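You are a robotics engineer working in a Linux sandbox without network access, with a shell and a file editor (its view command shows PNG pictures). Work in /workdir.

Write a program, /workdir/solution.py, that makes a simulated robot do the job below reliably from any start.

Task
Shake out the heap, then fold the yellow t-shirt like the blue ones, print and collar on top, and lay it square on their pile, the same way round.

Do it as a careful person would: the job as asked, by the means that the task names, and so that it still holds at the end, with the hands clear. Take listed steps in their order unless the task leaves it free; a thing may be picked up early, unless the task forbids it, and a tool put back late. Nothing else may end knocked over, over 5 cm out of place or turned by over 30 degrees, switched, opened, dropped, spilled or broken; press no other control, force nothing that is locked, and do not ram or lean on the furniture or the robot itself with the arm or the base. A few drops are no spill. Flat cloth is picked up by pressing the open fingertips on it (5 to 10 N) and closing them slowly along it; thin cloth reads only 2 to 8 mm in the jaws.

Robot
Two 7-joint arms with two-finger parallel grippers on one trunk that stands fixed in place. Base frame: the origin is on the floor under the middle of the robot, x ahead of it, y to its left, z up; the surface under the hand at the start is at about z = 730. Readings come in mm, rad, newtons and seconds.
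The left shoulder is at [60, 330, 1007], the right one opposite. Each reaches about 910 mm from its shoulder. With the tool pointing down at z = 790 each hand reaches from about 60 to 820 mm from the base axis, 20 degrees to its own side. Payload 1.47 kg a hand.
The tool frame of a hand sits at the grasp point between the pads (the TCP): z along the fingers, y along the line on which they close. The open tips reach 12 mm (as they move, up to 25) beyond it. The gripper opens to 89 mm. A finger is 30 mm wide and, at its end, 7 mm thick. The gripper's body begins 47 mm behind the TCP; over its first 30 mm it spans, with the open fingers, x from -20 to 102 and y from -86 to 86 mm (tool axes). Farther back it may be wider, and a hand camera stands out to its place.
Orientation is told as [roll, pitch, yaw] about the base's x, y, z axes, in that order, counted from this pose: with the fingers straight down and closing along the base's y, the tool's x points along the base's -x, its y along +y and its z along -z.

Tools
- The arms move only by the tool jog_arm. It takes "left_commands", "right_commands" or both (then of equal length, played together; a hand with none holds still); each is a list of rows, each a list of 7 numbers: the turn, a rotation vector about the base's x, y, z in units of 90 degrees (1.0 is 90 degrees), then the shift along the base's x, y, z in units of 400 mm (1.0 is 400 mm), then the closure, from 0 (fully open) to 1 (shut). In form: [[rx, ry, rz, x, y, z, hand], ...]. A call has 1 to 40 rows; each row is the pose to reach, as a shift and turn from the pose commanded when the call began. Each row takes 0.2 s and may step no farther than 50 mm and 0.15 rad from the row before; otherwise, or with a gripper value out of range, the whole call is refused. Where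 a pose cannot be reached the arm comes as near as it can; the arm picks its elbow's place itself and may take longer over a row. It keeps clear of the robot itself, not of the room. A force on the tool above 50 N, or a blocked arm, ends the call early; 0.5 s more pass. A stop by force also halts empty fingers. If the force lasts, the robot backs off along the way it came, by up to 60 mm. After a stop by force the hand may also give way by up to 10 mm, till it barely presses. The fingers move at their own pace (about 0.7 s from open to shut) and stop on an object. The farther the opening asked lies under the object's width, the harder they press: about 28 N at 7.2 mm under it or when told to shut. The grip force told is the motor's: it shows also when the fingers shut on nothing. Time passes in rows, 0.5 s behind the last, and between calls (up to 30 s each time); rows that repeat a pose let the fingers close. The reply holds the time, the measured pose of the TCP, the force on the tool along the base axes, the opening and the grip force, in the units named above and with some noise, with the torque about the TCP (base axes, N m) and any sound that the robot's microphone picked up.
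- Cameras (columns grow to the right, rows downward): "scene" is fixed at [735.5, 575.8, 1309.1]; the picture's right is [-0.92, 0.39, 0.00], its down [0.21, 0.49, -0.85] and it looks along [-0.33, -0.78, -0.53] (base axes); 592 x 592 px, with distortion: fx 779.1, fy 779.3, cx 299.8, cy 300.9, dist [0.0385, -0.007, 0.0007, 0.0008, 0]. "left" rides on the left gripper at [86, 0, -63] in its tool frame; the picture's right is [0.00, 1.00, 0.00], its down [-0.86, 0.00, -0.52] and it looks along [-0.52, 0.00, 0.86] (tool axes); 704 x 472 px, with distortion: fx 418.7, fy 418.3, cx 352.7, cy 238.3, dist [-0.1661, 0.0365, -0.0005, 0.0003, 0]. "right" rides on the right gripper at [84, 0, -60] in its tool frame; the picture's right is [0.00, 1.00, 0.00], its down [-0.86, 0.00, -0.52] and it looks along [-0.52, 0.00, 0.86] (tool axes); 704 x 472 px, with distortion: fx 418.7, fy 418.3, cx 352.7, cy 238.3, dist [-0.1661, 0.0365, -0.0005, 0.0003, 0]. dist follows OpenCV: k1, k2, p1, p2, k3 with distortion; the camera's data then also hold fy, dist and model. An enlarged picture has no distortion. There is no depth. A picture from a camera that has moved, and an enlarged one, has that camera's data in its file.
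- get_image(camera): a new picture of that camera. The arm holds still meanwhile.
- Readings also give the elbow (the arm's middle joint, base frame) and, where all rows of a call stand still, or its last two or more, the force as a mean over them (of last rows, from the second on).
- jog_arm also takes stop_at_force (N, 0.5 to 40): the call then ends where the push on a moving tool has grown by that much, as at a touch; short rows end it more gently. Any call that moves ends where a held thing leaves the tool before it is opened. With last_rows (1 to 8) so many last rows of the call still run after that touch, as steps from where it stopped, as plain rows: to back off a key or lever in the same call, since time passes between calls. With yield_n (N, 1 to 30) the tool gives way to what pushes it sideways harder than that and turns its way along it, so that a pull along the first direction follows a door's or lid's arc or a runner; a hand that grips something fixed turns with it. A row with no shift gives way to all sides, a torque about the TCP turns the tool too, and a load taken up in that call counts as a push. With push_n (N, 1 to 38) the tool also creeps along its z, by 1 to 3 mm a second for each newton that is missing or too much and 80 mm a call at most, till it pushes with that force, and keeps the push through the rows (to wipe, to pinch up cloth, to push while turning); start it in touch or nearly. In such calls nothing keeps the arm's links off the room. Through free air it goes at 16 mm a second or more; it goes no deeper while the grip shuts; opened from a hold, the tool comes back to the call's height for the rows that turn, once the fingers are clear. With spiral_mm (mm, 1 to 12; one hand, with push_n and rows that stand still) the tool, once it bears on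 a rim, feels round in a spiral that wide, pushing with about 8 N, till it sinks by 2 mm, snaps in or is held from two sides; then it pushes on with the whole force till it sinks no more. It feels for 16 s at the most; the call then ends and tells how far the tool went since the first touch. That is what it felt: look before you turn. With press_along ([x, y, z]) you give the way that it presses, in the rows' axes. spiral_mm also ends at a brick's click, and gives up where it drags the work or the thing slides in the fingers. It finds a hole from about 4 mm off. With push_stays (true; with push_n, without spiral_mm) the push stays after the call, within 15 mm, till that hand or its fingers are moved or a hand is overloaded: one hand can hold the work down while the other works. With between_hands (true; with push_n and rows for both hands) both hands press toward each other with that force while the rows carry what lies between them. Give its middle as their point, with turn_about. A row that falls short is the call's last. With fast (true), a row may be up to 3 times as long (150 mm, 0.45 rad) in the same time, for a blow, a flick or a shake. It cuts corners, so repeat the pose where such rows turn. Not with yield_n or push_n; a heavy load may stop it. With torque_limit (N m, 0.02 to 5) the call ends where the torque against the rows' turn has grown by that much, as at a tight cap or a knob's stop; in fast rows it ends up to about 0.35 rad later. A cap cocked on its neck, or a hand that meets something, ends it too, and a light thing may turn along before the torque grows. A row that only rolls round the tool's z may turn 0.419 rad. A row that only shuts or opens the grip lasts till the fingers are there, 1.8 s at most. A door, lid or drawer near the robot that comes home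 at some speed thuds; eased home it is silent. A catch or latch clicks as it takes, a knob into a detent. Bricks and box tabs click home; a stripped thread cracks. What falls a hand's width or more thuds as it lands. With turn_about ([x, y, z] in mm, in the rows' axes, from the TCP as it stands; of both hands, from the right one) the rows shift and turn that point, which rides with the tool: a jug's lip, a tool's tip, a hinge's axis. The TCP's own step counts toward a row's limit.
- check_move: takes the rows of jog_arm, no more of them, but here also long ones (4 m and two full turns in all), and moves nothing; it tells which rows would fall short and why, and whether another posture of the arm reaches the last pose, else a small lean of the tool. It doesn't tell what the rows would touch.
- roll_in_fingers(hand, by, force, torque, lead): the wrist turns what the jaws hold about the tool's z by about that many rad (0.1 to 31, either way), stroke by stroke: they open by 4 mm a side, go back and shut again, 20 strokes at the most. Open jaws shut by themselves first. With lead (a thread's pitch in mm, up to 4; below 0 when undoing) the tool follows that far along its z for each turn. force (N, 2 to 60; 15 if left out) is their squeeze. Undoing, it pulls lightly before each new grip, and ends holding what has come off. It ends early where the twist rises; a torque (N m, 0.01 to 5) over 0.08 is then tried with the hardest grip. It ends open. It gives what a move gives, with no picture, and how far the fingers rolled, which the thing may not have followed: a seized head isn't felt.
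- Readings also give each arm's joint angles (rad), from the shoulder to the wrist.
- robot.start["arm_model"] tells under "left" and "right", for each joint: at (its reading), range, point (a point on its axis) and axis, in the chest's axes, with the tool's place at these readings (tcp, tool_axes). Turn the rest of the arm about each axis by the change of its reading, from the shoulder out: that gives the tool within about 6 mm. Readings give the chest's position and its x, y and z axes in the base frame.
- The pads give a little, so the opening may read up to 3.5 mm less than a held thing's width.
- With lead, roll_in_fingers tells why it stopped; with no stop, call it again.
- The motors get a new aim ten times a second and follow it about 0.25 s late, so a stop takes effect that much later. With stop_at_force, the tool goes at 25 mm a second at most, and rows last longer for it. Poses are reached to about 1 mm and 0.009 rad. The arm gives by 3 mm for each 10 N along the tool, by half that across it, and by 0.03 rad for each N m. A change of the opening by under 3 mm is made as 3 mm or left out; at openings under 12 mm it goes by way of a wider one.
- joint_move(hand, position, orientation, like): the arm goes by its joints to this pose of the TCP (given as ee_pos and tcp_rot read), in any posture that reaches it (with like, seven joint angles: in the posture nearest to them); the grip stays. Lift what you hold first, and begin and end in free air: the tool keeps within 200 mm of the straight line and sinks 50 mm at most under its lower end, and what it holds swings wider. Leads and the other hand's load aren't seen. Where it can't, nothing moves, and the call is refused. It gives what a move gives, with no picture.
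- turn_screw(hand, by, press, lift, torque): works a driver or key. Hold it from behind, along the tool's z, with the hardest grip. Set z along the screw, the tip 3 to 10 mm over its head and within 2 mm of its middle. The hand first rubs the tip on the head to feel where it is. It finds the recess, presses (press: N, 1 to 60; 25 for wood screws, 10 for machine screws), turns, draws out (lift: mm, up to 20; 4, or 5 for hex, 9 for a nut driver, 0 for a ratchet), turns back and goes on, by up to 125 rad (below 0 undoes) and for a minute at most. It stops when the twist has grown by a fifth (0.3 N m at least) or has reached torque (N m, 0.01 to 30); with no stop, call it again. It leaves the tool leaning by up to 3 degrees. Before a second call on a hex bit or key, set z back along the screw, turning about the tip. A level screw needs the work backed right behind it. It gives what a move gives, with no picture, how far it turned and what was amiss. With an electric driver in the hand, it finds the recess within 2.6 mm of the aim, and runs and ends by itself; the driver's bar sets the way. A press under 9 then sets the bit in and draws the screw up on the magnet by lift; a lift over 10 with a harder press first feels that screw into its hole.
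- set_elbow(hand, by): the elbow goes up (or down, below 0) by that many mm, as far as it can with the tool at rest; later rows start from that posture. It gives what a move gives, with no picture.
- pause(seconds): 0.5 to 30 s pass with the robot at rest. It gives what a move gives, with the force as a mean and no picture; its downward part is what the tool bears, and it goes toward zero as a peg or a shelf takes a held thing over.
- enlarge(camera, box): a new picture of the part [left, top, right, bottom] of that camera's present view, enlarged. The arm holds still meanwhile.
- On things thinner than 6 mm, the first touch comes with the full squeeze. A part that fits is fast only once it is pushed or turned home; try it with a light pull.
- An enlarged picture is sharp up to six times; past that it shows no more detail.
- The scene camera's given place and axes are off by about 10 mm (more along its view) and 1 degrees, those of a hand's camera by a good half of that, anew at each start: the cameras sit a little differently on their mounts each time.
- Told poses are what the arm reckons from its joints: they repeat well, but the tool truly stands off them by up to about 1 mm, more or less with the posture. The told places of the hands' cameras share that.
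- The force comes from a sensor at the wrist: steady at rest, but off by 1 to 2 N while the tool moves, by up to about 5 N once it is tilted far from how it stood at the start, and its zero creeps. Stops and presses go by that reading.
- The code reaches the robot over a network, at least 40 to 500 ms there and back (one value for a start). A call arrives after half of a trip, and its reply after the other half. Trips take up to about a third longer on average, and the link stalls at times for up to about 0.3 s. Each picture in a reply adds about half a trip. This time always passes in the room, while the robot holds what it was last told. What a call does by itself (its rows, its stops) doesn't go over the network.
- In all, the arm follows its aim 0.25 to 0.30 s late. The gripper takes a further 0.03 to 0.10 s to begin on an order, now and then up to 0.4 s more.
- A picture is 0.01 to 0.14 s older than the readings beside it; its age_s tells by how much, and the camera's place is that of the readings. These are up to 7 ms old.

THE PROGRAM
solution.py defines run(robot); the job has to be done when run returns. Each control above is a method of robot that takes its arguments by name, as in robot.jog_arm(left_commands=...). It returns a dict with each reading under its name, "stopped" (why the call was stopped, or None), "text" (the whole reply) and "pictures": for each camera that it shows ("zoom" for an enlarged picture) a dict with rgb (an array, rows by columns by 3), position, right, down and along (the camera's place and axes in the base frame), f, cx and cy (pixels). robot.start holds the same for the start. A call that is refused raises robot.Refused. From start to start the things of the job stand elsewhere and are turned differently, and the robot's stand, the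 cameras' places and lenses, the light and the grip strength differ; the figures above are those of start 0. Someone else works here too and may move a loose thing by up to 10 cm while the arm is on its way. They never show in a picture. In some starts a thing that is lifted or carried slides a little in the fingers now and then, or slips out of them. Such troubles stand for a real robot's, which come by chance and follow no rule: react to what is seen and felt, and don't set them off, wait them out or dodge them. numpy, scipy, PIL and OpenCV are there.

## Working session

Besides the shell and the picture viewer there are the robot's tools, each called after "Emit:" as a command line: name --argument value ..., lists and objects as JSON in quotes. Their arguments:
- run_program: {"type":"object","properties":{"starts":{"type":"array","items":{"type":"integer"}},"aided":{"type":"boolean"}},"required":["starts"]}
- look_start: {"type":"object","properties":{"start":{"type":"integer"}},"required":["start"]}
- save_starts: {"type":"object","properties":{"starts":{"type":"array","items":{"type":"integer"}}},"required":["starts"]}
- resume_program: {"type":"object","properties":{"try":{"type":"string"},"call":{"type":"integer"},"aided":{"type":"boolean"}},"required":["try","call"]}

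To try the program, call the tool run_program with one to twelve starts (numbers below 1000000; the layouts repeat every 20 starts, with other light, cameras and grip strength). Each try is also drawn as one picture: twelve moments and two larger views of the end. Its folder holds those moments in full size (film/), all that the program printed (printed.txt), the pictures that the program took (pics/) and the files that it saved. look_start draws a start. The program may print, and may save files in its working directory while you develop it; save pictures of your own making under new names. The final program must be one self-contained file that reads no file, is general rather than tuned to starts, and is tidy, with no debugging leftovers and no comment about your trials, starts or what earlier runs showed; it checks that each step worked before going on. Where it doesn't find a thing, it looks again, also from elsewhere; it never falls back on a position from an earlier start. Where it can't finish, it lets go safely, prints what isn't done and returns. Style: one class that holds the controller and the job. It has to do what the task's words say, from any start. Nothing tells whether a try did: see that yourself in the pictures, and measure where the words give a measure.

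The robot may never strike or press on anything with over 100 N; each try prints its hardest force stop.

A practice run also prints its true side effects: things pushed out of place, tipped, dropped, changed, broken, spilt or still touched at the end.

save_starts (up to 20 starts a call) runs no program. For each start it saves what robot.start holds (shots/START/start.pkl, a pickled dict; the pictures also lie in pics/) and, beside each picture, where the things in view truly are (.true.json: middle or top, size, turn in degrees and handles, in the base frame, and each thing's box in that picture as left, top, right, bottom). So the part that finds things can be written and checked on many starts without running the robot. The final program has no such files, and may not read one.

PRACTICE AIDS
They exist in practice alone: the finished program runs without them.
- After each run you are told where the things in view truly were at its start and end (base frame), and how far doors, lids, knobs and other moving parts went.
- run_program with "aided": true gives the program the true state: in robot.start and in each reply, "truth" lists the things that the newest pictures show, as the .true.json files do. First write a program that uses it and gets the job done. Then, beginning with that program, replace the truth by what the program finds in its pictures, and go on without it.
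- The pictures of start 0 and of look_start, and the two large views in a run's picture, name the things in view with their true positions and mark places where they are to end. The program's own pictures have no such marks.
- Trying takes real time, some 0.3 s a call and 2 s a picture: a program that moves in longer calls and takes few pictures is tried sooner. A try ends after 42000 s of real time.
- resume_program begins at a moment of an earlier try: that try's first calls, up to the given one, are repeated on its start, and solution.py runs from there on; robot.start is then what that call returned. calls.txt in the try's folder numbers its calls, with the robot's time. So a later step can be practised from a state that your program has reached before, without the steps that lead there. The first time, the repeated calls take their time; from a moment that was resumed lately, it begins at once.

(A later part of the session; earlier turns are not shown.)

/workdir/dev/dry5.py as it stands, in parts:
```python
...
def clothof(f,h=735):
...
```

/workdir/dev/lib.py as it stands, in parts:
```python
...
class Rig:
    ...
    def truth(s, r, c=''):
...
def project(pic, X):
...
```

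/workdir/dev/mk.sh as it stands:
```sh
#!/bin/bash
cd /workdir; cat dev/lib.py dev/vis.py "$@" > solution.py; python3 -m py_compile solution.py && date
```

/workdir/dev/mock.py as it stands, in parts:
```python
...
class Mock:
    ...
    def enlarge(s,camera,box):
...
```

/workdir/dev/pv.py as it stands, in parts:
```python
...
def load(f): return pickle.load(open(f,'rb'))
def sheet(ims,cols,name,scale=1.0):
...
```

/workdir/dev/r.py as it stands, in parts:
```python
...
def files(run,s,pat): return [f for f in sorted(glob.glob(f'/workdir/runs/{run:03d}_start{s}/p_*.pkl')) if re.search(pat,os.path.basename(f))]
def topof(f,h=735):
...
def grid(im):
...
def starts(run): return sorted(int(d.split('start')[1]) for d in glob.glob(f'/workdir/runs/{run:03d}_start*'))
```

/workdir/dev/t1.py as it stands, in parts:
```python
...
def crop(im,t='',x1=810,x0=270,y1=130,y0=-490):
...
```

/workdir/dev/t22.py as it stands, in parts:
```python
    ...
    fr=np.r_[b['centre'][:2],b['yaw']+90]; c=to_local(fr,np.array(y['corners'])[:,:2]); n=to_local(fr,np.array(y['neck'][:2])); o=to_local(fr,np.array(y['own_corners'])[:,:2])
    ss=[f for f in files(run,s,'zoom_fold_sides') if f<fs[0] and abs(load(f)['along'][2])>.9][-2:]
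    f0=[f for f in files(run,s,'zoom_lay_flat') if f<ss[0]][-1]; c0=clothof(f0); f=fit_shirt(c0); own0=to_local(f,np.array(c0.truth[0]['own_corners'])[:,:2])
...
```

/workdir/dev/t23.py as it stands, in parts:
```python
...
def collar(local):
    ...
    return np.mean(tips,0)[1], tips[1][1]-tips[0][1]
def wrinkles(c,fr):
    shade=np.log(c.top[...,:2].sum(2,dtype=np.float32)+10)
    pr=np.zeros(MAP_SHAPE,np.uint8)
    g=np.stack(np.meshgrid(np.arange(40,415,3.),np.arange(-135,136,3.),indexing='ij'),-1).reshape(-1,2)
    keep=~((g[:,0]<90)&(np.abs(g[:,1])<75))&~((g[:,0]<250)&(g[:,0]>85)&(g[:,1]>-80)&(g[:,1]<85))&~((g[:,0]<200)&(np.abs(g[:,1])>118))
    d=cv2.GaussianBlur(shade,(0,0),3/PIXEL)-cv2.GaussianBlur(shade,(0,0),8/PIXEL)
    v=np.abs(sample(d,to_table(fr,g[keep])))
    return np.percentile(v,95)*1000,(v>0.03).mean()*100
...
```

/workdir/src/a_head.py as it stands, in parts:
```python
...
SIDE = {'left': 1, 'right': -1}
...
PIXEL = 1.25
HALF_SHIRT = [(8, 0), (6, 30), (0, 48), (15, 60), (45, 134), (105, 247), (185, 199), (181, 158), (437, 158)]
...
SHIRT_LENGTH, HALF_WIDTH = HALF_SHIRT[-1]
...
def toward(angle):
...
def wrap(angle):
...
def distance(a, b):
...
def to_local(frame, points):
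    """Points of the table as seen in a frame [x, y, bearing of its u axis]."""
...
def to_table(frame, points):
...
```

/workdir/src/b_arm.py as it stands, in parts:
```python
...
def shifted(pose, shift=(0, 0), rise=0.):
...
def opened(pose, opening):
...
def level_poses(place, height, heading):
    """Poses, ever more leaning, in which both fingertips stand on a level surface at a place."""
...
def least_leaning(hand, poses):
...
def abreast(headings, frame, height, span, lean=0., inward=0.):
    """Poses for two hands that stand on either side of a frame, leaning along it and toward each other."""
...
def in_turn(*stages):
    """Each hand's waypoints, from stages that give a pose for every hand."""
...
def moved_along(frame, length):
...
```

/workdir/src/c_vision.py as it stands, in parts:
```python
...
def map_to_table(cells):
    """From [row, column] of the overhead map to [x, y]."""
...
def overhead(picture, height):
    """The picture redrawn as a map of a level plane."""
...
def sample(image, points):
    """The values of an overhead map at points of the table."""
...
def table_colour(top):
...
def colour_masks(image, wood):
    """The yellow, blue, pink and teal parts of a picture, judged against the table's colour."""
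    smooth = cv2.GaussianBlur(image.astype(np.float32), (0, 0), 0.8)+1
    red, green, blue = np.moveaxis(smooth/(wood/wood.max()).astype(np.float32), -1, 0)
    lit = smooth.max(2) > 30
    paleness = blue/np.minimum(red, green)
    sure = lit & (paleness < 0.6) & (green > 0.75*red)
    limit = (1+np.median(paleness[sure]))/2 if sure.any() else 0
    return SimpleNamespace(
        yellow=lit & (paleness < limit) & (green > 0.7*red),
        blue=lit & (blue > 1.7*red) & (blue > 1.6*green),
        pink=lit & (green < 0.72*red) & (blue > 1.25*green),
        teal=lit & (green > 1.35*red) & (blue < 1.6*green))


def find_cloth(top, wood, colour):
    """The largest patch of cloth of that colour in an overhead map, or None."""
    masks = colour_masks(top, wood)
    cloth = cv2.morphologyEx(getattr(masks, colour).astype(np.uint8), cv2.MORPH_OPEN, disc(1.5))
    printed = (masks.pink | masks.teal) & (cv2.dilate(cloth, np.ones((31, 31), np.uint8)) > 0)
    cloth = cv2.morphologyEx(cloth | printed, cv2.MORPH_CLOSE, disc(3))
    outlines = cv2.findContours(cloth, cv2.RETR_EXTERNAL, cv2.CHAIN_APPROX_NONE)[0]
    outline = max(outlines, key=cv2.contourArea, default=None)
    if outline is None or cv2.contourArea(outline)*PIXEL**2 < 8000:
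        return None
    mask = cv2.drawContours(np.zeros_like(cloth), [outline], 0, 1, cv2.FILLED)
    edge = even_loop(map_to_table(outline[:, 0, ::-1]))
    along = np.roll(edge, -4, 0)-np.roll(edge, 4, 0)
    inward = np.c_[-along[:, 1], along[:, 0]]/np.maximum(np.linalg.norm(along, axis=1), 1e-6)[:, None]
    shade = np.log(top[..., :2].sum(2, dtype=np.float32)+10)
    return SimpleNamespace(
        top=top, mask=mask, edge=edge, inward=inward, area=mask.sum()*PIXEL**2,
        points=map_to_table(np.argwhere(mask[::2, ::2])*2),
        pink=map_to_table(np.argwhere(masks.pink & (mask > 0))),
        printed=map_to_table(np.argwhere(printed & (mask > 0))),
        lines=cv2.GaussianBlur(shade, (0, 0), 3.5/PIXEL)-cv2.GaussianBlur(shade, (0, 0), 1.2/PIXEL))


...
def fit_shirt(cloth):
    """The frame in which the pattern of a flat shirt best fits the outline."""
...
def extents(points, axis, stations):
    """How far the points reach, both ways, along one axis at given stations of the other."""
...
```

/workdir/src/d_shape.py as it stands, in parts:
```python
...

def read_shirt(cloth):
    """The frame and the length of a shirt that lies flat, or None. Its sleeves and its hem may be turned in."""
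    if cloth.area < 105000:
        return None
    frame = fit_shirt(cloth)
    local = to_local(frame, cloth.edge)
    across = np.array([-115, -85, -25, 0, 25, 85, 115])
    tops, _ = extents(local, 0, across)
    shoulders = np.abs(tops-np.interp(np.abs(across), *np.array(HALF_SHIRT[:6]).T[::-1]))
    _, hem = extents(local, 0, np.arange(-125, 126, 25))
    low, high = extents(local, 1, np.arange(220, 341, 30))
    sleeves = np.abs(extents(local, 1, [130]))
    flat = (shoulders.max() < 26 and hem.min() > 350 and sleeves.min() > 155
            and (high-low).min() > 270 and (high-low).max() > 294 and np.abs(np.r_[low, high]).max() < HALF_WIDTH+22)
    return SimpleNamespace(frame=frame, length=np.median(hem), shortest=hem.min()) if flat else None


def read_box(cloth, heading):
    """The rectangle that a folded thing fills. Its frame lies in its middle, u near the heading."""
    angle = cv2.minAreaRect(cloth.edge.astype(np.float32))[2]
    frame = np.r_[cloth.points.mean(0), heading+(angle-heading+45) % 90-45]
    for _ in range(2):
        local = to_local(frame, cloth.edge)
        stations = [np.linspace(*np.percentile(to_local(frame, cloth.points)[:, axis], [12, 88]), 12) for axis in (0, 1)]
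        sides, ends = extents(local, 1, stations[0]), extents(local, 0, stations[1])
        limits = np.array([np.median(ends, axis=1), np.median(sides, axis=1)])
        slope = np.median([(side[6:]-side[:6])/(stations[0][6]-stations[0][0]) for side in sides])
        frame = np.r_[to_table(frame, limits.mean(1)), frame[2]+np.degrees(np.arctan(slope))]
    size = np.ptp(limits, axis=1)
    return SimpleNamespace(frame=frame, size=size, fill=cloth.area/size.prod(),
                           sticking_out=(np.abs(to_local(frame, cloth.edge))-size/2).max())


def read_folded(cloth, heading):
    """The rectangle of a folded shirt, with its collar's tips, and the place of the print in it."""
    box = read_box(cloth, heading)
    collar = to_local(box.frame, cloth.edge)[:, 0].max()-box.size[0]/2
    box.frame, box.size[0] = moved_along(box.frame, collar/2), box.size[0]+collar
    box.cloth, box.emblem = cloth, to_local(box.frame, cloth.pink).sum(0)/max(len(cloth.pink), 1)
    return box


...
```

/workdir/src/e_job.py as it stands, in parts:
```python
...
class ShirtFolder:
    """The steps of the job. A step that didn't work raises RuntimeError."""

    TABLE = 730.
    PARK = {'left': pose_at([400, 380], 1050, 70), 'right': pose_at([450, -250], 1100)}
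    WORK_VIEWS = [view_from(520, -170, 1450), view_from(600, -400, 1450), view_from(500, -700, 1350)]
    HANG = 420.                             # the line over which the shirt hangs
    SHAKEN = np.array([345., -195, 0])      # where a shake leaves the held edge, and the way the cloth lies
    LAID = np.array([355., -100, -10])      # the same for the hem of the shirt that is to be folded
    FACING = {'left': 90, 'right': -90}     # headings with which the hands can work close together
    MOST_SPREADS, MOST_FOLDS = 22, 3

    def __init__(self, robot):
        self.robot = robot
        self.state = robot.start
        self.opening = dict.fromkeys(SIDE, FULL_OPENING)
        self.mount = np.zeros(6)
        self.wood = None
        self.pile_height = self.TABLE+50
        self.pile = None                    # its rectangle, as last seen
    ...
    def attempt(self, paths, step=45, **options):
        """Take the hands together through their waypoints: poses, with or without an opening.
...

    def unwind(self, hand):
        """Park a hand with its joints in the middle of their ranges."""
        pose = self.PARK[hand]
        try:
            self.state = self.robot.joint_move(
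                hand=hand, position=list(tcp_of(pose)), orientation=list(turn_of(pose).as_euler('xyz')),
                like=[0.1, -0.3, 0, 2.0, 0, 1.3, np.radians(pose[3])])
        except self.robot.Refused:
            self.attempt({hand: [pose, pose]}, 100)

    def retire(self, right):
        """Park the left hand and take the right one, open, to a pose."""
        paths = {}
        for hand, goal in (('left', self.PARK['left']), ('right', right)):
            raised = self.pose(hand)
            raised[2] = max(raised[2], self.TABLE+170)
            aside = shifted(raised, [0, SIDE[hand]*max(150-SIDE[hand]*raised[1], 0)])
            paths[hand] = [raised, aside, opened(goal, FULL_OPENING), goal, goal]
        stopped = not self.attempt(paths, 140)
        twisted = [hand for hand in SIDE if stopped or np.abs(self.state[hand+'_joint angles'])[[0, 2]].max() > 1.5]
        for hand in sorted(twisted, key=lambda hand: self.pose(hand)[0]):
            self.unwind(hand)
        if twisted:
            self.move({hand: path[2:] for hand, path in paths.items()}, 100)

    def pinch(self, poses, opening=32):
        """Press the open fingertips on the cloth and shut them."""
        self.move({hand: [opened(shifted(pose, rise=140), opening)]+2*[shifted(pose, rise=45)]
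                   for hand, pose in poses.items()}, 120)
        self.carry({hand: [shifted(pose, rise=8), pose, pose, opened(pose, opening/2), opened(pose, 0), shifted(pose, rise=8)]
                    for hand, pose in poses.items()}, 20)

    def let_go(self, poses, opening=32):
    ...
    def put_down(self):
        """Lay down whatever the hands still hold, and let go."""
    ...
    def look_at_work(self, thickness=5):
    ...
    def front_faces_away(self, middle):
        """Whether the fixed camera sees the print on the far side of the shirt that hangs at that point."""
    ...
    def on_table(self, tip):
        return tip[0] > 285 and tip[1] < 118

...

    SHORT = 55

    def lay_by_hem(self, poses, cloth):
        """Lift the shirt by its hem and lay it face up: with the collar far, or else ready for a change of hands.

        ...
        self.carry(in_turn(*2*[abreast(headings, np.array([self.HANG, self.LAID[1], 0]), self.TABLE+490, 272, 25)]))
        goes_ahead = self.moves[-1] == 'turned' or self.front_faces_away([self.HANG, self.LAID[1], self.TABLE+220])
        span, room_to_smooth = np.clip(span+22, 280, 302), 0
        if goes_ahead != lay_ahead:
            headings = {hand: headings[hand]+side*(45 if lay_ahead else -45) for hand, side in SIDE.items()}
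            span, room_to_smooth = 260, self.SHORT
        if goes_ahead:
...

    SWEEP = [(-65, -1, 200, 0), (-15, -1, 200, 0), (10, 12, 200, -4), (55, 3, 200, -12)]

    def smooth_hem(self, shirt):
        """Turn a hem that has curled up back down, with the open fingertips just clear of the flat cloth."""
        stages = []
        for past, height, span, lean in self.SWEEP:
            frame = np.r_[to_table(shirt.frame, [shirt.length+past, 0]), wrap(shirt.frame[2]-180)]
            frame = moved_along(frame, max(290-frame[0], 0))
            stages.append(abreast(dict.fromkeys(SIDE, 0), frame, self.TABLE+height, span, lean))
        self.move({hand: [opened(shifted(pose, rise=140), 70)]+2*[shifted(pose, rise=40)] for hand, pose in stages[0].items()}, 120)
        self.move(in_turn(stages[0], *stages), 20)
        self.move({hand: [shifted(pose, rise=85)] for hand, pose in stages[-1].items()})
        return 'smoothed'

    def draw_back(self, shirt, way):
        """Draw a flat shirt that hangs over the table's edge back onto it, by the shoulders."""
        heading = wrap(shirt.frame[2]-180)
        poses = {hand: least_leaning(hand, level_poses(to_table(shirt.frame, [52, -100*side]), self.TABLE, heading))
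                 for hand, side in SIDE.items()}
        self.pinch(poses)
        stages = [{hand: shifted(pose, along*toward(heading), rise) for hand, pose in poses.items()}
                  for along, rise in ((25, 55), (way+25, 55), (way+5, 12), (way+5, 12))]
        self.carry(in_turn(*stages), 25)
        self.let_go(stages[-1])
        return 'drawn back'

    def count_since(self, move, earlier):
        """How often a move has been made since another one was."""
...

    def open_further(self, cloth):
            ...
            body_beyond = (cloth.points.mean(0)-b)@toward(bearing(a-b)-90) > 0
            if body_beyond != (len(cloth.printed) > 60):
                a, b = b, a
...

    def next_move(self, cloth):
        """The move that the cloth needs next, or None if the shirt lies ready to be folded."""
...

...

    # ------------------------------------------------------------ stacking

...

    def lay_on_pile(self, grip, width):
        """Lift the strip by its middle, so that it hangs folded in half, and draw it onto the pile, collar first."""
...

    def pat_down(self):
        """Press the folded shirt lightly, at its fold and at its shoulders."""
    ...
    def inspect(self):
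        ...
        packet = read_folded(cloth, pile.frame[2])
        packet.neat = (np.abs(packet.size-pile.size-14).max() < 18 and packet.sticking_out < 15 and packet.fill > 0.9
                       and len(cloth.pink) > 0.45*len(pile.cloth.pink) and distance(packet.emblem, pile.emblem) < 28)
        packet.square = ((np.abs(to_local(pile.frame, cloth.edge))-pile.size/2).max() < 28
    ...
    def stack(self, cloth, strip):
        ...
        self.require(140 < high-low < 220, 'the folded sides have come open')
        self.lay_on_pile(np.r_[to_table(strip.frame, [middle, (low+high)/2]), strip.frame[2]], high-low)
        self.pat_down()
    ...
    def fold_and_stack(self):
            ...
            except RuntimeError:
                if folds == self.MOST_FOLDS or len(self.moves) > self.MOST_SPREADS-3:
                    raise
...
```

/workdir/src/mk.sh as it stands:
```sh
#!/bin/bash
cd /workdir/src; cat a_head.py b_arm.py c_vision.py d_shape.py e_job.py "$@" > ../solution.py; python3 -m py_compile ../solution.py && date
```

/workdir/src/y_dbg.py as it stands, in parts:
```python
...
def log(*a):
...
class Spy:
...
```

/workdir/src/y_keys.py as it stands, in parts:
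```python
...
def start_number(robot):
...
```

```bash
cd /workdir/dev; cat > t24.py <<'EOF'
exec(open('/workdir/dev/r.py').read())
def masks(image,wood,g):
    smooth = cv2.GaussianBlur(image.astype(np.float32), (0, 0), 0.8)+1
    red, green, blue = np.moveaxis(smooth/(wood/wood.max()).astype(np.float32), -1, 0)
    return (smooth.max(2)>30)&(green<g*red)&(blue>1.25*green)
for run in (15,16):
  for s in starts(run):
    out=[]
    for f in [f for f in files(run,s,'zoom_(inspect|find_pile)') if abs(load(f)['along'][2])>.9][-2:]:
        top,z=topof(f,790); out.append(str([int(masks(top,z['wood'],g).sum()) for g in (.72,.8,.86,.92)]))
    sc=[]
    for f in files(run,s,'scene'):
        z=load(f); wood=table_colour(overhead(z,730)); m=colour_masks(z['rgb'],wood)
        among=cv2.morphologyEx(m.yellow.astype(np.uint8), cv2.MORPH_CLOSE, np.ones((61, 61), np.uint8))>0
        c=project(z,[420,-100,950]); r=[]
        for mm in (masks(z['rgb'],wood,.72),masks(z['rgb'],wood,.86),m.teal):
            r.append(int((distance(np.argwhere(mm&among)[:,::-1],c)<120).sum()))
        sc.append('/'.join(map(str,r)))
    print(run,s,z['wood'].round() if z['wood'] is not None else '',*out,'| scene',*sc)
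EOF
python3 t24.py; ls ../runs/016_start4/p_*scene*
```

```text
15 0 [197. 175. 121.] [1110, 1370, 1515, 1615] [813, 992, 994, 1002] | scene 0/0/0 151/159/405
15 1 [222. 199. 144.] [1191, 1442, 1574, 1671] [1152, 1397, 1535, 1629] | scene 414/414/247 723/738/383 408/423/445 688/700/598 761/773/723
15 3 [207. 188. 134.] [1125, 1393, 1524, 1639] [544, 758, 773, 776] | scene 454/469/656
15 4 [215. 186. 128.] [1190, 1446, 1585, 1674] [1165, 1408, 1546, 1640] | scene 57/57/164 428/428/56 0/0/263
15 5 [180. 169. 130.] [896, 986, 989, 992] [887, 996, 1001, 1004] | scene 505/519/457 591/606/378
15 6 [209. 173. 116.] [801, 1026, 1034, 1038] [917, 1029, 1033, 1037] | scene 858/867/907
15 7 [178. 159. 113.] [1196, 1438, 1573, 1671] [1148, 1400, 1538, 1631] | scene 415/423/483 461/471/433 497/504/627
15 12 [186. 171. 129.] [1216, 1464, 1595, 1691] [1213, 1454, 1581, 1661] | scene 0/0/0 176/190/710 526/541/472 586/601/591
15 13 [201. 181. 132.] [820, 989, 995, 998] [819, 974, 977, 983] | scene 612/625/449
15 16 [193. 181. 132.] [1094, 1364, 1512, 1622] [830, 978, 980, 984] | scene 558/569/432
15 23 [171. 164. 120.] [1216, 1460, 1595, 1677] [1184, 1443, 1565, 1650] | scene 51/51/33 38/38/309 76/76/18 9/18/187 180/193/294
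15 27 [205. 176. 125.] [1108, 1371, 1516, 1627] [42, 99, 110, 117] | scene 758/773/881 793/809/409
16 1 [224. 201. 144.] [1114, 1372, 1503, 1622] [185, 671, 883, 959] | scene 586/600/556 483/483/387 796/814/364
16 2 [171. 145. 101.] [1143, 1396, 1530, 1635] [884, 962, 966, 970] | scene 330/336/229
16 3 [188. 171. 122.] [1126, 1377, 1530, 1633] [914, 998, 1002, 1004] | scene 391/403/530
16 4 [200. 173. 117.] [1117, 1374, 1515, 1616] [710, 955, 977, 984] | scene 155/155/52 0/0/0
16 7 [190. 170. 122.] [1110, 1370, 1513, 1618] [825, 973, 979, 985] | scene 513/526/519 218/229/759 515/515/179
16 9 [222. 196. 138.] [1081, 1373, 1543, 1639] [667, 966, 1012, 1015] | scene 0/0/0
16 10 [202. 178. 123.] [1201, 1450, 1586, 1677] [1196, 1443, 1586, 1677] | scene 582/592/475
16 11 [187. 164. 117.] [1129, 1381, 1539, 1640] [851, 983, 987, 991] | scene 149/153/357
16 14 [198. 177. 125.] [1078, 1325, 1472, 1569] [848, 976, 980, 983] | scene 0/0/0 0/0/140
16 15 [209. 181. 131.] [1138, 1399, 1538, 1639] [839, 977, 983, 984] | scene 0/0/0
16 18 [214. 189. 136.] [1120, 1383, 1526, 1638] [602, 892, 975, 979] | scene 340/353/459
16 19 [191. 181. 138.] [1112, 1377, 1518, 1627] [886, 1013, 1016, 1021] | scene 356/375/728
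../runs/016_start4/p_018_scene_front_faces_away.pkl
../runs/016_start4/p_021_scene_front_faces_away.pkl
```

```bash
cd /workdir/dev; cat > t25.py <<'EOF'
exec(open('/workdir/dev/r.py').read())
ims=[]
for run,s,k in ((16,4,1),(16,14,1),(15,23,0)):
    f=files(run,s,'scene')[k]; z=load(f); im=np.ascontiguousarray(z['rgb']); cv2.circle(im,tuple(map(int,project(z,[420,-100,950]))),120,(255,0,0),1)
    g=[g for g in files(run,s,'zoom_lay_flat') if g<f][-1]
    ims+=[cv2.resize(crop(grid(topof(g)[0]),f'{run} {s}'),(592,516)),im[:516]]
sheet(ims[::2]+ims[1::2],3,'a',.8)
EOF
python3 t25.py
```

```text
(no output)
```

View /workdir/v/a.png

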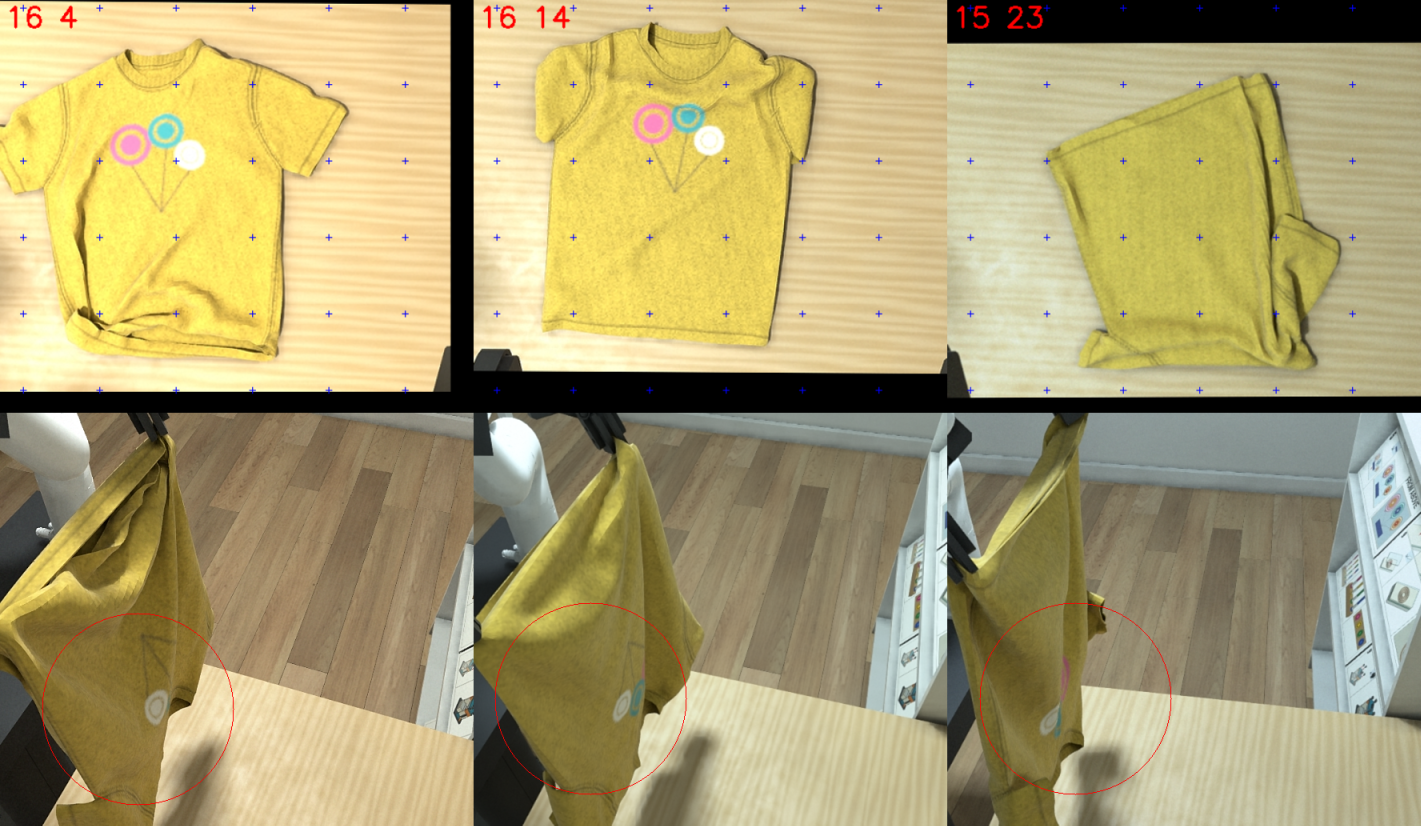

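```bash
cd /workdir/runs; for s in 1 2 7 11 18 15 9 19 14 3 4; do echo "$s $(grep -h '^PILE' 016_start$s/log.txt | sed 's/.*size/size/' | cut -c1-110)"; echo "   $(grep -h '^PLACED' 016_start$s/log.txt | sed 's/.*size/size/')"; done; cd ../dev; cat > t26.py <<'EOF'
src=open('/workdir/dev/t23.py').read(); exec(src[:src.index('def wrinkles')])
for s in starts(16):
    ss=[f for f in files(16,s,'zoom_fold_sides')]
    f0=[f for f in files(16,s,'zoom_lay_flat') if f<ss[0]][-1]; fr=fit_shirt(clothof(f0)); out=[]
    for f in ss[:2]:
        c=clothof(f,738); cv,cw=collar(to_local(fr,c.edge)); out.append(f"{cv:.0f}/{cw:.0f} neck {to_local(fr,np.array(c.truth[0]['neck'][:2]))[1]:.0f}")
    print(s,*out,sep='   ')
EOF
python3 t26.py
```

```text
1 size': [215.2, 175.46], 'fill': 0.99, 'sticking_out': 8.05, 'emblem': [-33.32, 34.95]} 778.7088940164313
   size': [228.46, 184.49], 'fill': 0.99, 'sticking_out': 7.83, 'emblem': [-19.56, 29.01], 'neat': 0.0, 'square': 1.0} 186 1198
2 size': [215.76, 176.11], 'fill': 0.99, 'sticking_out': 8.31, 'emblem': [-33.48, 35.07]} 780.2959891869469
   size': [228.86, 188.09], 'fill': 0.99, 'sticking_out': 10.5, 'emblem': [-22.33, 38.1], 'neat': 1.0, 'square': 1.0} 874 1217
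7 size': [214.84, 176.14], 'fill': 0.99, 'sticking_out': 7.73, 'emblem': [-33.05, 34.7]} 779.5405844820141
   size': [228.51, 196.79], 'fill': 0.97, 'sticking_out': 11.69, 'emblem': [-26.33, 43.7], 'neat': 1.0, 'square': 1.0} 825 1200
11 size': [215.43, 175.65], 'fill': 0.99, 'sticking_out': 8.14, 'emblem': [-33.4, 34.88]} 782.1411768395453
   size': [228.01, 184.5], 'fill': 0.99, 'sticking_out': 10.96, 'emblem': [-19.43, 39.17], 'neat': 1.0, 'square': 1.0} 839 1184
18 size': [215.58, 175.76], 'fill': 0.99, 'sticking_out': 8.05, 'emblem': [-33.5, 34.83]} 782.4206930544642
   size': [232.11, 200.67], 'fill': 0.98, 'sticking_out': 12.13, 'emblem': [-24.52, 49.6], 'neat': 1.0, 'square': 1.0} 596 1172
15 size': [215.58, 176.48], 'fill': 0.99, 'sticking_out': 8.09, 'emblem': [-33.43, 34.78]} 780.0440684663299
   size': [234.3, 199.34], 'fill': 0.96, 'sticking_out': 14.6, 'emblem': [-31.85, 38.49], 'neat': 1.0, 'square': 1.0} 834 1212
9 size': [218.23, 174.52], 'fill': 0.98, 'sticking_out': 9.01, 'emblem': [-34.05, 36.04]} 783.3797073748641
   size': [230.16, 203.55], 'fill': 0.97, 'sticking_out': 11.19, 'emblem': [-26.57, 41.41], 'neat': 1.0, 'square': 1.0} 649 1148
19 size': [215.04, 175.85], 'fill': 0.99, 'sticking_out': 7.99, 'emblem': [-32.91, 34.9]} 779.9570227868965
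   size': [224.21, 199.97], 'fill': 0.98, 'sticking_out': 10.09, 'emblem': [-26.11, 34.96], 'neat': 1.0, 'square': 1.0} 880 1191
14 size': [216.8, 176.21], 'fill': 0.99, 'sticking_out': 8.53, 'emblem': [-33.89, 35.06]} 770.7566487636157
   size': [232.1, 213.81], 'fill': 0.98, 'sticking_out': 13.92, 'emblem': [-39.85, 52.37], 'neat': 0.0, 'square': 1.0} 875 1213
3 size': [215.18, 175.65], 'fill': 0.99, 'sticking_out': 8.19, 'emblem': [-33.54, 34.78]} 781.8358649909829
   size': [226.79, 195.82], 'fill': 0.97, 'sticking_out': 10.42, 'emblem': [-13.36, 35.62], 'neat': 1.0, 'square': 0.0} 906 1188
4 size': [216.47, 175.93], 'fill': 0.99, 'sticking_out': 8.31, 'emblem': [-33.31, 35.17]} 777.2973548629249
   size': [235.9, 197.64], 'fill': 0.95, 'sticking_out': 20.18, 'emblem': [-28.23, 54.14], 'neat': 0.0, 'square': 1.0} 710 1209
1   -5/89 neck -10   -3/96 neck -4
2   1/92 neck -3   -1/89 neck 0
3   9/93 neck 5   -0/87 neck -5
4   8/84 neck -1   7/86 neck -5
7   -11/88 neck -13   -5/96 neck -9
9   -7/90 neck -11   -7/94 neck -10
10   5/85 neck -3
11   3/90 neck -5   0/88 neck -6
14   -9/97 neck -19   -16/106 neck -22
15   -3/94 neck -8   -4/101 neck -9
18   -9/77 neck -21   -17/95 neck -20
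19   1/88 neck -3   -2/93 neck -3
```

```bash
cd /workdir/src; python3 - <<'EOF'
import re
def sub(path, old, new):
    t = open(path).read(); assert t.count(old) == 1, (path, old, t.count(old)); open(path, 'w').write(t.replace(old, new))
def between(path, first, last, new):
    t = open(path).read(); i = t.index(first); j = t.index(last, i); open(path, 'w').write(t[:i]+new+t[j:])

sub('c_vision.py', "(green < 0.72*red) & (blue > 1.25*green)", "(green < 0.86*red) & (blue > 1.25*green)")
sub('c_vision.py', """        lines=cv2.GaussianBlur(shade, (0, 0), 3.5/PIXEL)-cv2.GaussianBlur(shade, (0, 0), 1.2/PIXEL))
""", """        lines=-detail(shade, 1.2, 3.5), wrinkles=np.abs(detail(shade, 3, 8)))


def detail(image, finest, coarsest):
    return cv2.GaussianBlur(image, (0, 0), finest/PIXEL)-cv2.GaussianBlur(image, (0, 0), coarsest/PIXEL)
""")
sub('c_vision.py', """        printed=map_to_table(np.argwhere(printed & (mask > 0))),
""", """        printed=map_to_table(np.argwhere(printed & (mask > 0))), face_up=(printed & (mask > 0)).sum() > 60,
""")

between('d_shape.py', 'def read_shirt', 'def read_box', '''def read_shirt(cloth):
    """The frame and the measures of a shirt that lies spread out, or None. Its sleeves and its hem may be turned in."""
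    if cloth.area < 105000:
        return None
    frame = fit_shirt(cloth)
    local = to_local(frame, cloth.edge)
    across = np.array([-115, -85, -25, 0, 25, 85, 115])
    tops, _ = extents(local, 0, across)
    shoulders = np.abs(tops-np.interp(np.abs(across), *np.array(HALF_SHIRT[:6]).T[::-1]))
    _, hem = extents(local, 0, np.arange(-125, 126, 25))
    low, high = extents(local, 1, np.arange(220, 341, 30))
    sleeves = np.abs(extents(local, 1, [130]))
    if not (shoulders.max() < 26 and hem.min() > 320 and sleeves.min() > 155 and (high-low).min() > 260
            and (high-low).max() > 288 and np.abs(np.r_[low, high]).max() < HALF_WIDTH+22):
        return None
    body = np.mgrid[40:415:3, -135:136:3].reshape(2, -1).T
    plain = body[(body[:, 0] > 250) | (np.abs(np.abs(body[:, 1])-102) < 17)]
    return SimpleNamespace(
        frame=frame, heading=wrap(frame[2]-180), length=np.median(hem), shortest=hem.min(),
        narrowest=np.ptp(extents(local, 1, np.arange(220, 401, 20)), axis=0).min(),
        roughness=np.percentile(sample(cloth.wrinkles, to_table(frame, plain)), 95))


def collar_middle(outline):
    """How far across the middle between the collar's tips lies, in an outline given as places on the shirt."""
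    sides = [outline[np.abs(outline[:, 1]-side*52) < 32] for side in (-1, 1)]
    return np.mean([part[(part[:, 0]-0.1*np.abs(part[:, 1])).argmin(), 1] for part in sides])


''')
sub('d_shape.py', "    box.cloth, box.emblem = cloth,", "    box.overall = np.ptp(to_local(box.frame, cloth.edge), axis=0)\n    box.cloth, box.emblem = cloth,")

J = 'e_job.py'
sub(J, """    MOST_SPREADS, MOST_FOLDS = 22, 3
""", """    NARROWER = np.array([14, 6])            # than the pile, at shoulders and hem: the creases spread later
    GRIPS = ((85, 12, 3), (115, 12, 1))     # span, inward lean and height of the hands that lift the strip
    MOST_SPREADS, MOST_FOLDS = 28, 3
""")
sub(J, """    def unwind(self, hand):""", '''    def approach(self, poses, opening, above=45):
        """Bring the open hands over their poses. Arms that get in each other's way start anew."""
        paths = {hand: [opened(shifted(pose, rise=140), opening)]+2*[shifted(pose, rise=above)] for hand, pose in poses.items()}
        if not self.attempt(paths, 120):
            self.retire(self.PARK['right'])
            self.move(paths, 120)

    def unwind(self, hand):''')
sub(J, "[[0, 2]].max() > 1.5]", "[[0, 2]].max() > 0.65]")
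sub(J, """        self.move({hand: [opened(shifted(pose, rise=140), opening)]+2*[shifted(pose, rise=45)]
                   for hand, pose in poses.items()}, 120)
""", """        self.approach(poses, opening)
""")
sub(J, "    SHORT = 55\n\n", "")
sub(J, """        goes_ahead = self.moves[-1] == 'turned' or self.front_faces_away([self.HANG, self.LAID[1], self.TABLE+220])
""", """        if read_shirt(cloth):
            goes_ahead = lay_ahead == cloth.face_up
        else:
            goes_ahead = self.moves[-1] == 'turned' or self.front_faces_away([self.HANG, self.LAID[1], self.TABLE+220])
""")
sub(J, "260, self.SHORT", "260, 55")
between(J, "    SWEEP = [", "    def count_since", '''    def smooth_hem(self, shirt):
        """Turn a hem that has curled up back down, with the open fingertips just clear of the flat cloth."""
        stages = []
        for past, height, span, lean in ((-65, -1, 160, 0), (-15, -1, 190, 0), (10, 12, 210, -4), (55, 3, 250, -12)):
            frame = np.r_[to_table(shirt.frame, [shirt.length+past, 0]), shirt.heading]
            frame = moved_along(frame, max(self.NEAR_EDGE-frame[0], 0))
            stages.append(abreast(dict.fromkeys(SIDE, 0), frame, self.TABLE+height, span, lean))
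        self.approach(stages[0], 70, 40)
        self.move(in_turn(stages[0], *stages), 20)
        self.move({hand: [shifted(pose, rise=85)] for hand, pose in stages[-1].items()})
        return 'smoothed'

    def draw_back(self, shirt, way):
        """Draw a flat shirt that hangs over the table's edge back onto it, by the shoulders."""
        poses = {hand: least_leaning(hand, level_poses(to_table(shirt.frame, [52, -100*side]), self.TABLE, shirt.heading))
                 for hand, side in SIDE.items()}
        self.pinch(poses)
        stages = [{hand: shifted(pose, along*toward(shirt.heading), rise) for hand, pose in poses.items()}
                  for along, rise in ((25, 55), (way+20, 55), (way, 12), (way, 12))]
        self.carry(in_turn(*stages), 25)
        self.let_go(stages[-1])
        return 'drawn back'

''')
sub(J, """    HANG = 420. """, """    NEAR_EDGE, LEFT_EDGE = 290., 120.       # of the table
    HANG = 420. """)
sub(J, "return tip[0] > 285 and tip[1] < 118", "return tip[0] > self.NEAR_EDGE-5 and tip[1] < self.LEFT_EDGE")
sub(J, "if body_beyond != (len(cloth.printed) > 60):", "if body_beyond != cloth.face_up:")
between(J, "    def next_move", "    # ------------------------------------------------------------ stacking", '''    def laid_shirt(self, cloth):
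        """The shirt, with how far it is from its place, if it lies face up with its collar far; else None."""
        shirt = read_shirt(cloth) if cloth.face_up else None
        if shirt:
            shirt.ahead, shirt.aside = to_table(shirt.frame, [SHIRT_LENGTH-20, 0])-self.LAID[:2]
            shirt.askew = wrap(shirt.heading-self.LAID[2])
        return shirt if shirt and abs(shirt.askew) < 25 and shirt.ahead < 80 and abs(shirt.aside) < 70 else None

    def lies_ready(self, shirt):
        """Whether the shirt lies smooth and in its place. The oftener it has been laid, the less is asked."""
        patience = max(self.count_since('laid', 'folded')-2, 0)
        return (abs(shirt.askew) < 11.5 and -62 < shirt.ahead < 35 and abs(shirt.aside) < 50
                and shirt.roughness < 0.036+0.01*patience and shirt.narrowest > 296-5*patience
                and shirt.shortest > SHIRT_LENGTH-15-5*patience)

    def spread(self, cloth, shirt):
        """Make the move that the cloth needs next, and tell which it was."""
        if shirt and self.moves[-1:] != ['failed']:
            curled = shirt.shortest < SHIRT_LENGTH-18 and shirt.roughness > 0.05
            if shirt.ahead < -50 and self.count_since('drawn back', 'laid') < 2:
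                return self.draw_back(shirt, -shirt.ahead-10)
            if shirt.ahead >= -50 and curled and self.count_since('smoothed', 'laid') < 2:
                return self.smooth_hem(shirt)
        return self.open_further(cloth)

    def lay_flat(self):
        """Shake the shirt out till it lies flat and face up, with its collar far. Gives the cloth as it lies then."""
        while True:
            cloth = self.look_at_work()
            shirt = self.laid_shirt(cloth)
            if shirt and self.lies_ready(shirt):
                return cloth
            self.require(len(self.moves) < self.MOST_SPREADS, "the shirt doesn't come to lie flat")
            try:
                self.moves.append(self.spread(cloth, shirt))
            except RuntimeError:
                self.moves.append('failed')
                self.put_down()

    # ------------------------------------------------------------ folding

    def fold_side(self, frame, side, shoulder, hem):
        """Raise the crease between two places till the side hangs free, and lay it back with the side underneath."""
        heading, outward = wrap(frame[2]-180), side*toward(frame[2]+90)
        poses = {hand: least_leaning(hand, level_poses(to_table(frame, place), self.TABLE, heading)[2:])
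                 for hand, place in (('right', shoulder), ('left', hem))}
        self.pinch(poses)

        def taut_crease(inward, height):
            return {hand: shifted(pose, -5*SIDE[hand]*toward(heading)-inward*outward, height) for hand, pose in poses.items()}

        self.carry(in_turn(taut_crease(140, 150)), 40)
        end = taut_crease(7, 10)
        self.carry(in_turn(taut_crease(28, 22), end, end), 30)
        self.let_go(end, 28)

    def fold_sides(self, cloth):
        """Fold both sides under, each with its sleeve, leaving a strip with the collar in its middle."""
        self.moves.append('folded')
        frame, widths = fit_shirt(cloth), self.pile.size[1]-self.NARROWER
        local = to_local(frame, cloth.edge)
        across = np.array([collar_middle(local)-5, np.median(extents(local, 1, [310, 330, 350]).mean(0))])-widths/2
        for side in (-1, 1):
            top, bottom = extents(local, 0, across)
            self.fold_side(frame, side, [top[0]+24, across[0]], [bottom[1]-26, across[1]])
            cloth = self.look_at_work(8)
            local = to_local(frame, cloth.edge)
            self.require(cloth.area > 55000 and (side*local[:, 1]).max() < widths[1]/2+40, "a side didn't fold under")
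            across = np.median(extents(local, 1, [60, 80, 100, 330, 350, 370])[0].reshape(2, 3), axis=1)+widths
        strip = read_box(cloth, wrap(frame[2]-180))
        self.require(strip.size[0] > 365 and abs(strip.size[1]-self.pile.size[1]) < 30 and strip.sticking_out < 22,
                     "the sides aren't folded straight")
        return cloth, strip

''')
between(J, "    def lay_on_pile", "    def pat_down", '''    def take_strip(self, grip):
        """Pinch the strip, with the sides under it, across a frame. Gives the hands' span and inward lean."""
        for span, inward, height in self.GRIPS:
            if all(map(self.holds, SIDE)):
                self.let_go({hand: shifted(self.pose(hand), rise=-6) for hand in SIDE}, 52)
            self.pinch(abreast(self.FACING, grip, self.TABLE+height, span, 0, inward), 52)
            if min(self.state[hand+'_gripper_width'] for hand in SIDE) > 5:
                break
        return span, inward

    def lay_on_pile(self, grip):
        """Lift the strip by its middle, so that it hangs folded in half, and draw it onto the pile, collar first."""
        span, inward = self.take_strip(grip)
        pile, length = self.pile.frame, self.pile.size[0]

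        def over(frame, along, above, lean):
            return abreast(self.FACING, moved_along(frame, along), self.pile_height+above, span+4, lean, inward)

        self.carry(in_turn(over(grip, 0, 80, 0), over(grip, 0, length+30, 20)), 40)
        self.carry(in_turn(*3*[over(pile, length/2+15, length+30, 35)]), 40)
        end = over(pile, 15-length/2, 14, 0)
        self.carry(in_turn(over(pile, length/2+10, length-25, 35), end, end), 30)
        self.let_go(end, 30)

''')
sub(J, """        packet.neat = (np.abs(packet.size-pile.size-14).max() < 18 and packet.sticking_out < 15 and packet.fill > 0.9
""", """        packet.neat = ((packet.overall-pile.overall).max() < 32 and (packet.size-pile.size).min() > -10
                       and packet.sticking_out < 15 and packet.fill > 0.9
""")
sub(J, "strip.frame[2]], high-low)", "strip.frame[2]])")
sub(J, "len(self.moves) > self.MOST_SPREADS-3", "len(self.moves) > self.MOST_SPREADS-9")
EOF
cat > x_trial.py <<'EOF'

A, B = ((85, 12, 3), (115, 12, 1)), ((65, 16, 4), (100, 12, 1))
VARIANTS = {10: A, 4: B, 5: A, 6: B, 13: A, 18: B, 19: A, 3: B, 14: A, 9: B, 15: A, 16: B}
CAP = 8000
def show(box):
    return {k: np.round(np.array(v, float), 3 if k == 'roughness' else 2 if k == 'fill' else 0).tolist() for k, v in vars(box).items() if k != 'cloth'}
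class Trial(ShirtFolder):
    MOST_FOLDS = 1
    def require(self, condition, trouble):
        if not condition: log('TROUBLE', trouble)
        if trouble not in ("a side didn't fold under", "the sides aren't folded straight", "the shirt isn't folded neatly", "the shirt doesn't lie square on the pile"):
            super().require(condition, trouble)
    def snap(self, point):
        x, y = project(self.robot.start['pictures']['scene'], np.array(point, float))
        x, y = np.clip([x, y], 150, 591-150)
        self.robot.enlarge(camera='scene', box=[int(x-150), int(y-150), int(x+150), int(y+150)])
    def carry(self, paths, step=45):
        try: super().carry(paths, step)
        finally:
            if sys._getframe(1).f_code.co_name == 'lay_on_pile':
                self.snap(np.mean([self.pose(h)[:3] for h in paths], 0)*[1, 1, .4]+[0, 0, .6*760])
    def lies_ready(self, shirt):
        ready = super().lies_ready(shirt); log('SHIRT', ready, show(shirt)); return ready
    def spread(self, cloth, shirt):
        if time.time()-self.robot.t0 > CAP: raise TimeoutError
        move = super().spread(cloth, shirt); log('MOVE', move); return move
    def hang_up(self, poses, middle, opening):
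        log('SPREAD', opening == 32, poses['left'].round().tolist(), poses['right'].round().tolist())
        return super().hang_up(poses, middle, opening)
    def fold_side(self, frame, side, shoulder, hem):
        log('SIDE', side, frame, np.round(shoulder), np.round(hem))
        super().fold_side(frame, side, shoulder, hem)
    def fold_sides(self, cloth):
        cloth, strip = super().fold_sides(cloth); log('STRIP', show(strip)); return cloth, strip
    def fetch_pile(self, cloth):
        super().fetch_pile(cloth); log('PILE', self.home, show(self.pile), self.pile_height)
    def lay_on_pile(self, grip):
        log('GRIP', grip); super().lay_on_pile(grip)
    def pat_down(self):
        self.inspect(); self.approach(abreast(self.FACING, moved_along(self.pile.frame, -75), self.pile_height+40, 112, 12, 12), 45)
        super().pat_down()
    def square_up(self):
        stages = [abreast(self.FACING, moved_along(self.pile.frame, 65), self.pile_height-15, span, 12, 8) for span in (290, 208)]
        self.approach(stages[0], 55, 70)
        self.attempt(in_turn(stages[0]), 30, stop_at_force=6)
        self.attempt(in_turn(stages[1], stages[1]), 10, stop_at_force=6)
        self.snap([*self.pile.frame[:2], 790])
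        self.move(in_turn(stages[0], {h: shifted(p, rise=90) for h, p in stages[0].items()}), 30)
    def stack(self, cloth, strip):
        super().stack(cloth, strip); self.square_up(); self.inspect()
    def inspect(self):
        packet = super().inspect(); log('PLACED', show(packet), len(packet.cloth.pink), len(self.pile.cloth.pink))
        self.snap([*packet.frame[:2], 790])
        return packet
    def return_pile(self, colour):
        self.home = None
def run(robot):
    import traceback
    k = start_number(robot)
    spy = Spy(robot); job = spy.job = Trial(spy)
    job.k = k; job.GRIPS = VARIANTS[k]
    log('VARIANT', k, VARIANTS[k])
    try: job.run()
    except Exception as e:
        log(traceback.format_exc()); print('FAILED', repr(e))
    print(job.moves)
EOF
./mk.sh y_dbg.py y_keys.py x_trial.py
cd ../dev; cat > t20.py <<'EOF'
exec(open('/workdir/dev/r.py').read())
exec(open('/workdir/src/b_arm.py').read()); from itertools import takewhile; exec(open('/workdir/src/e_job.py').read())
from multiprocessing import Pool
class J(ShirtFolder):
    def __init__(s): s.moves=['shaken','laid']
    def draw_back(s,*a): return 'D'
    def smooth_hem(s,*a): return 'S'
    def open_further(s,*a): return '-'
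def one(a):
    run,s=a; out=[]
    for k,f in enumerate(files(run,s,'zoom_lay_flat')):
        c=clothof(f)
        if c.area<100000 or not c.face_up: continue
        j=J(); sh=j.laid_shirt(c); out.append(f"#{k}{'F' if sh and j.lies_ready(sh) else j.spread(c,sh)}"+(f'({sh.shortest:.0f},{sh.narrowest:.0f},{sh.roughness*1000:.0f})' if sh else ''))
    return f'{run} {s}: '+' '.join(out)
for o in Pool(2).map(one,[(int(r),s) for r in sys.argv[1:] for s in starts(int(r))]): print(o)
EOF
python3 t20.py 14 15 16
```

```text
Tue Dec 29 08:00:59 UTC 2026
14 1: #2S(398,280,73) #3S(379,157,79)
14 3: #2- #3S(391,27,124)
14 5: #2- #3S(330,57,149) #4-(405,294,46)
14 7: #2- #3S(401,286,70) #4S(397,298,63)
14 8: #1- #2- #3-(435,292,62)
14 9: #2- #3-(433,281,28) #4F(432,308,31) #5F(433,312,33) #6- #7F(433,301,30) #8-(429,308,41)
14 23: #3S(381,36,110) #4-(429,281,60)
14 27: #2S(393,281,138)
14 29: #2- #3F(433,308,26)
14 37: #2- #4- #6- #7-
14 43: #2S(386,92,125) #3S(397,296,51) #4-(415,302,38)
14 49: #2- #3-(425,277,39)
15 0: #5- #7S(394,251,96) #8D(420,301,39)
15 1: #2S(390,217,108) #3S(397,271,75) #4D(373,89,263) #6- #7S(384,148,169) #8-(417,291,45)
15 3: #2S(403,269,124) #3S(419,302,93)
15 4: #2S(395,250,91) #3D(416,296,66) #7S(397,269,107) #8D(418,290,68) #10S(397,254,106) #11D(412,289,89)
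15 5: #2S(389,215,74) #3S(388,244,89) #4F(429,308,28)
15 6: #2S(409,277,118)
15 7: #2S(392,216,113) #3D(414,291,52) #9S(392,243,86) #10D(369,142,230) #11D(396,252,119)
15 12: #6- #7- #8-(429,295,68)
15 13: #2S(392,248,139) #3-(419,297,38)
15 16: #5- #6-(435,300,43)
15 23: #2S(389,180,113) #3D(366,269,222) #6S(400,256,110) #7D(408,282,87) #9S(384,253,162) #10S(393,48,120) #11S(395,285,120) #12D(398,290,113)
15 27: #2- #3S(416,282,80)
16 1: #2S(406,274,90) #3S(403,277,90) #4D(356,270,390) #5- #6F(434,313,26)
16 2: #6S(399,273,99) #7F(436,313,30)
16 3: #2S(404,269,106) #3F(436,311,26)
16 4: #2S(392,225,127) #4S(388,215,125) #5-(429,293,39)
16 7: #2S(391,233,65) #3S(388,227,77) #4D(358,76,345) #5- #6F(437,311,18)
16 9: #2- #3F(435,303,20)
16 10: #4S(380,273,108) #5D(384,244,181) #6-(434,294,81)
16 11: #2S(406,280,73) #3F(434,303,31)
16 14: #2- #3-(406,282,42) #4D(373,13,245) #5- #6-(434,290,29)
16 15: #3F(432,299,29)
16 18: #2S(396,260,95) #3D(386,168,205) #4-(428,304,72)
16 19: #2S(383,60,131) #3D(392,280,158) #4S(375,129,131) #5S(404,290,61)
```

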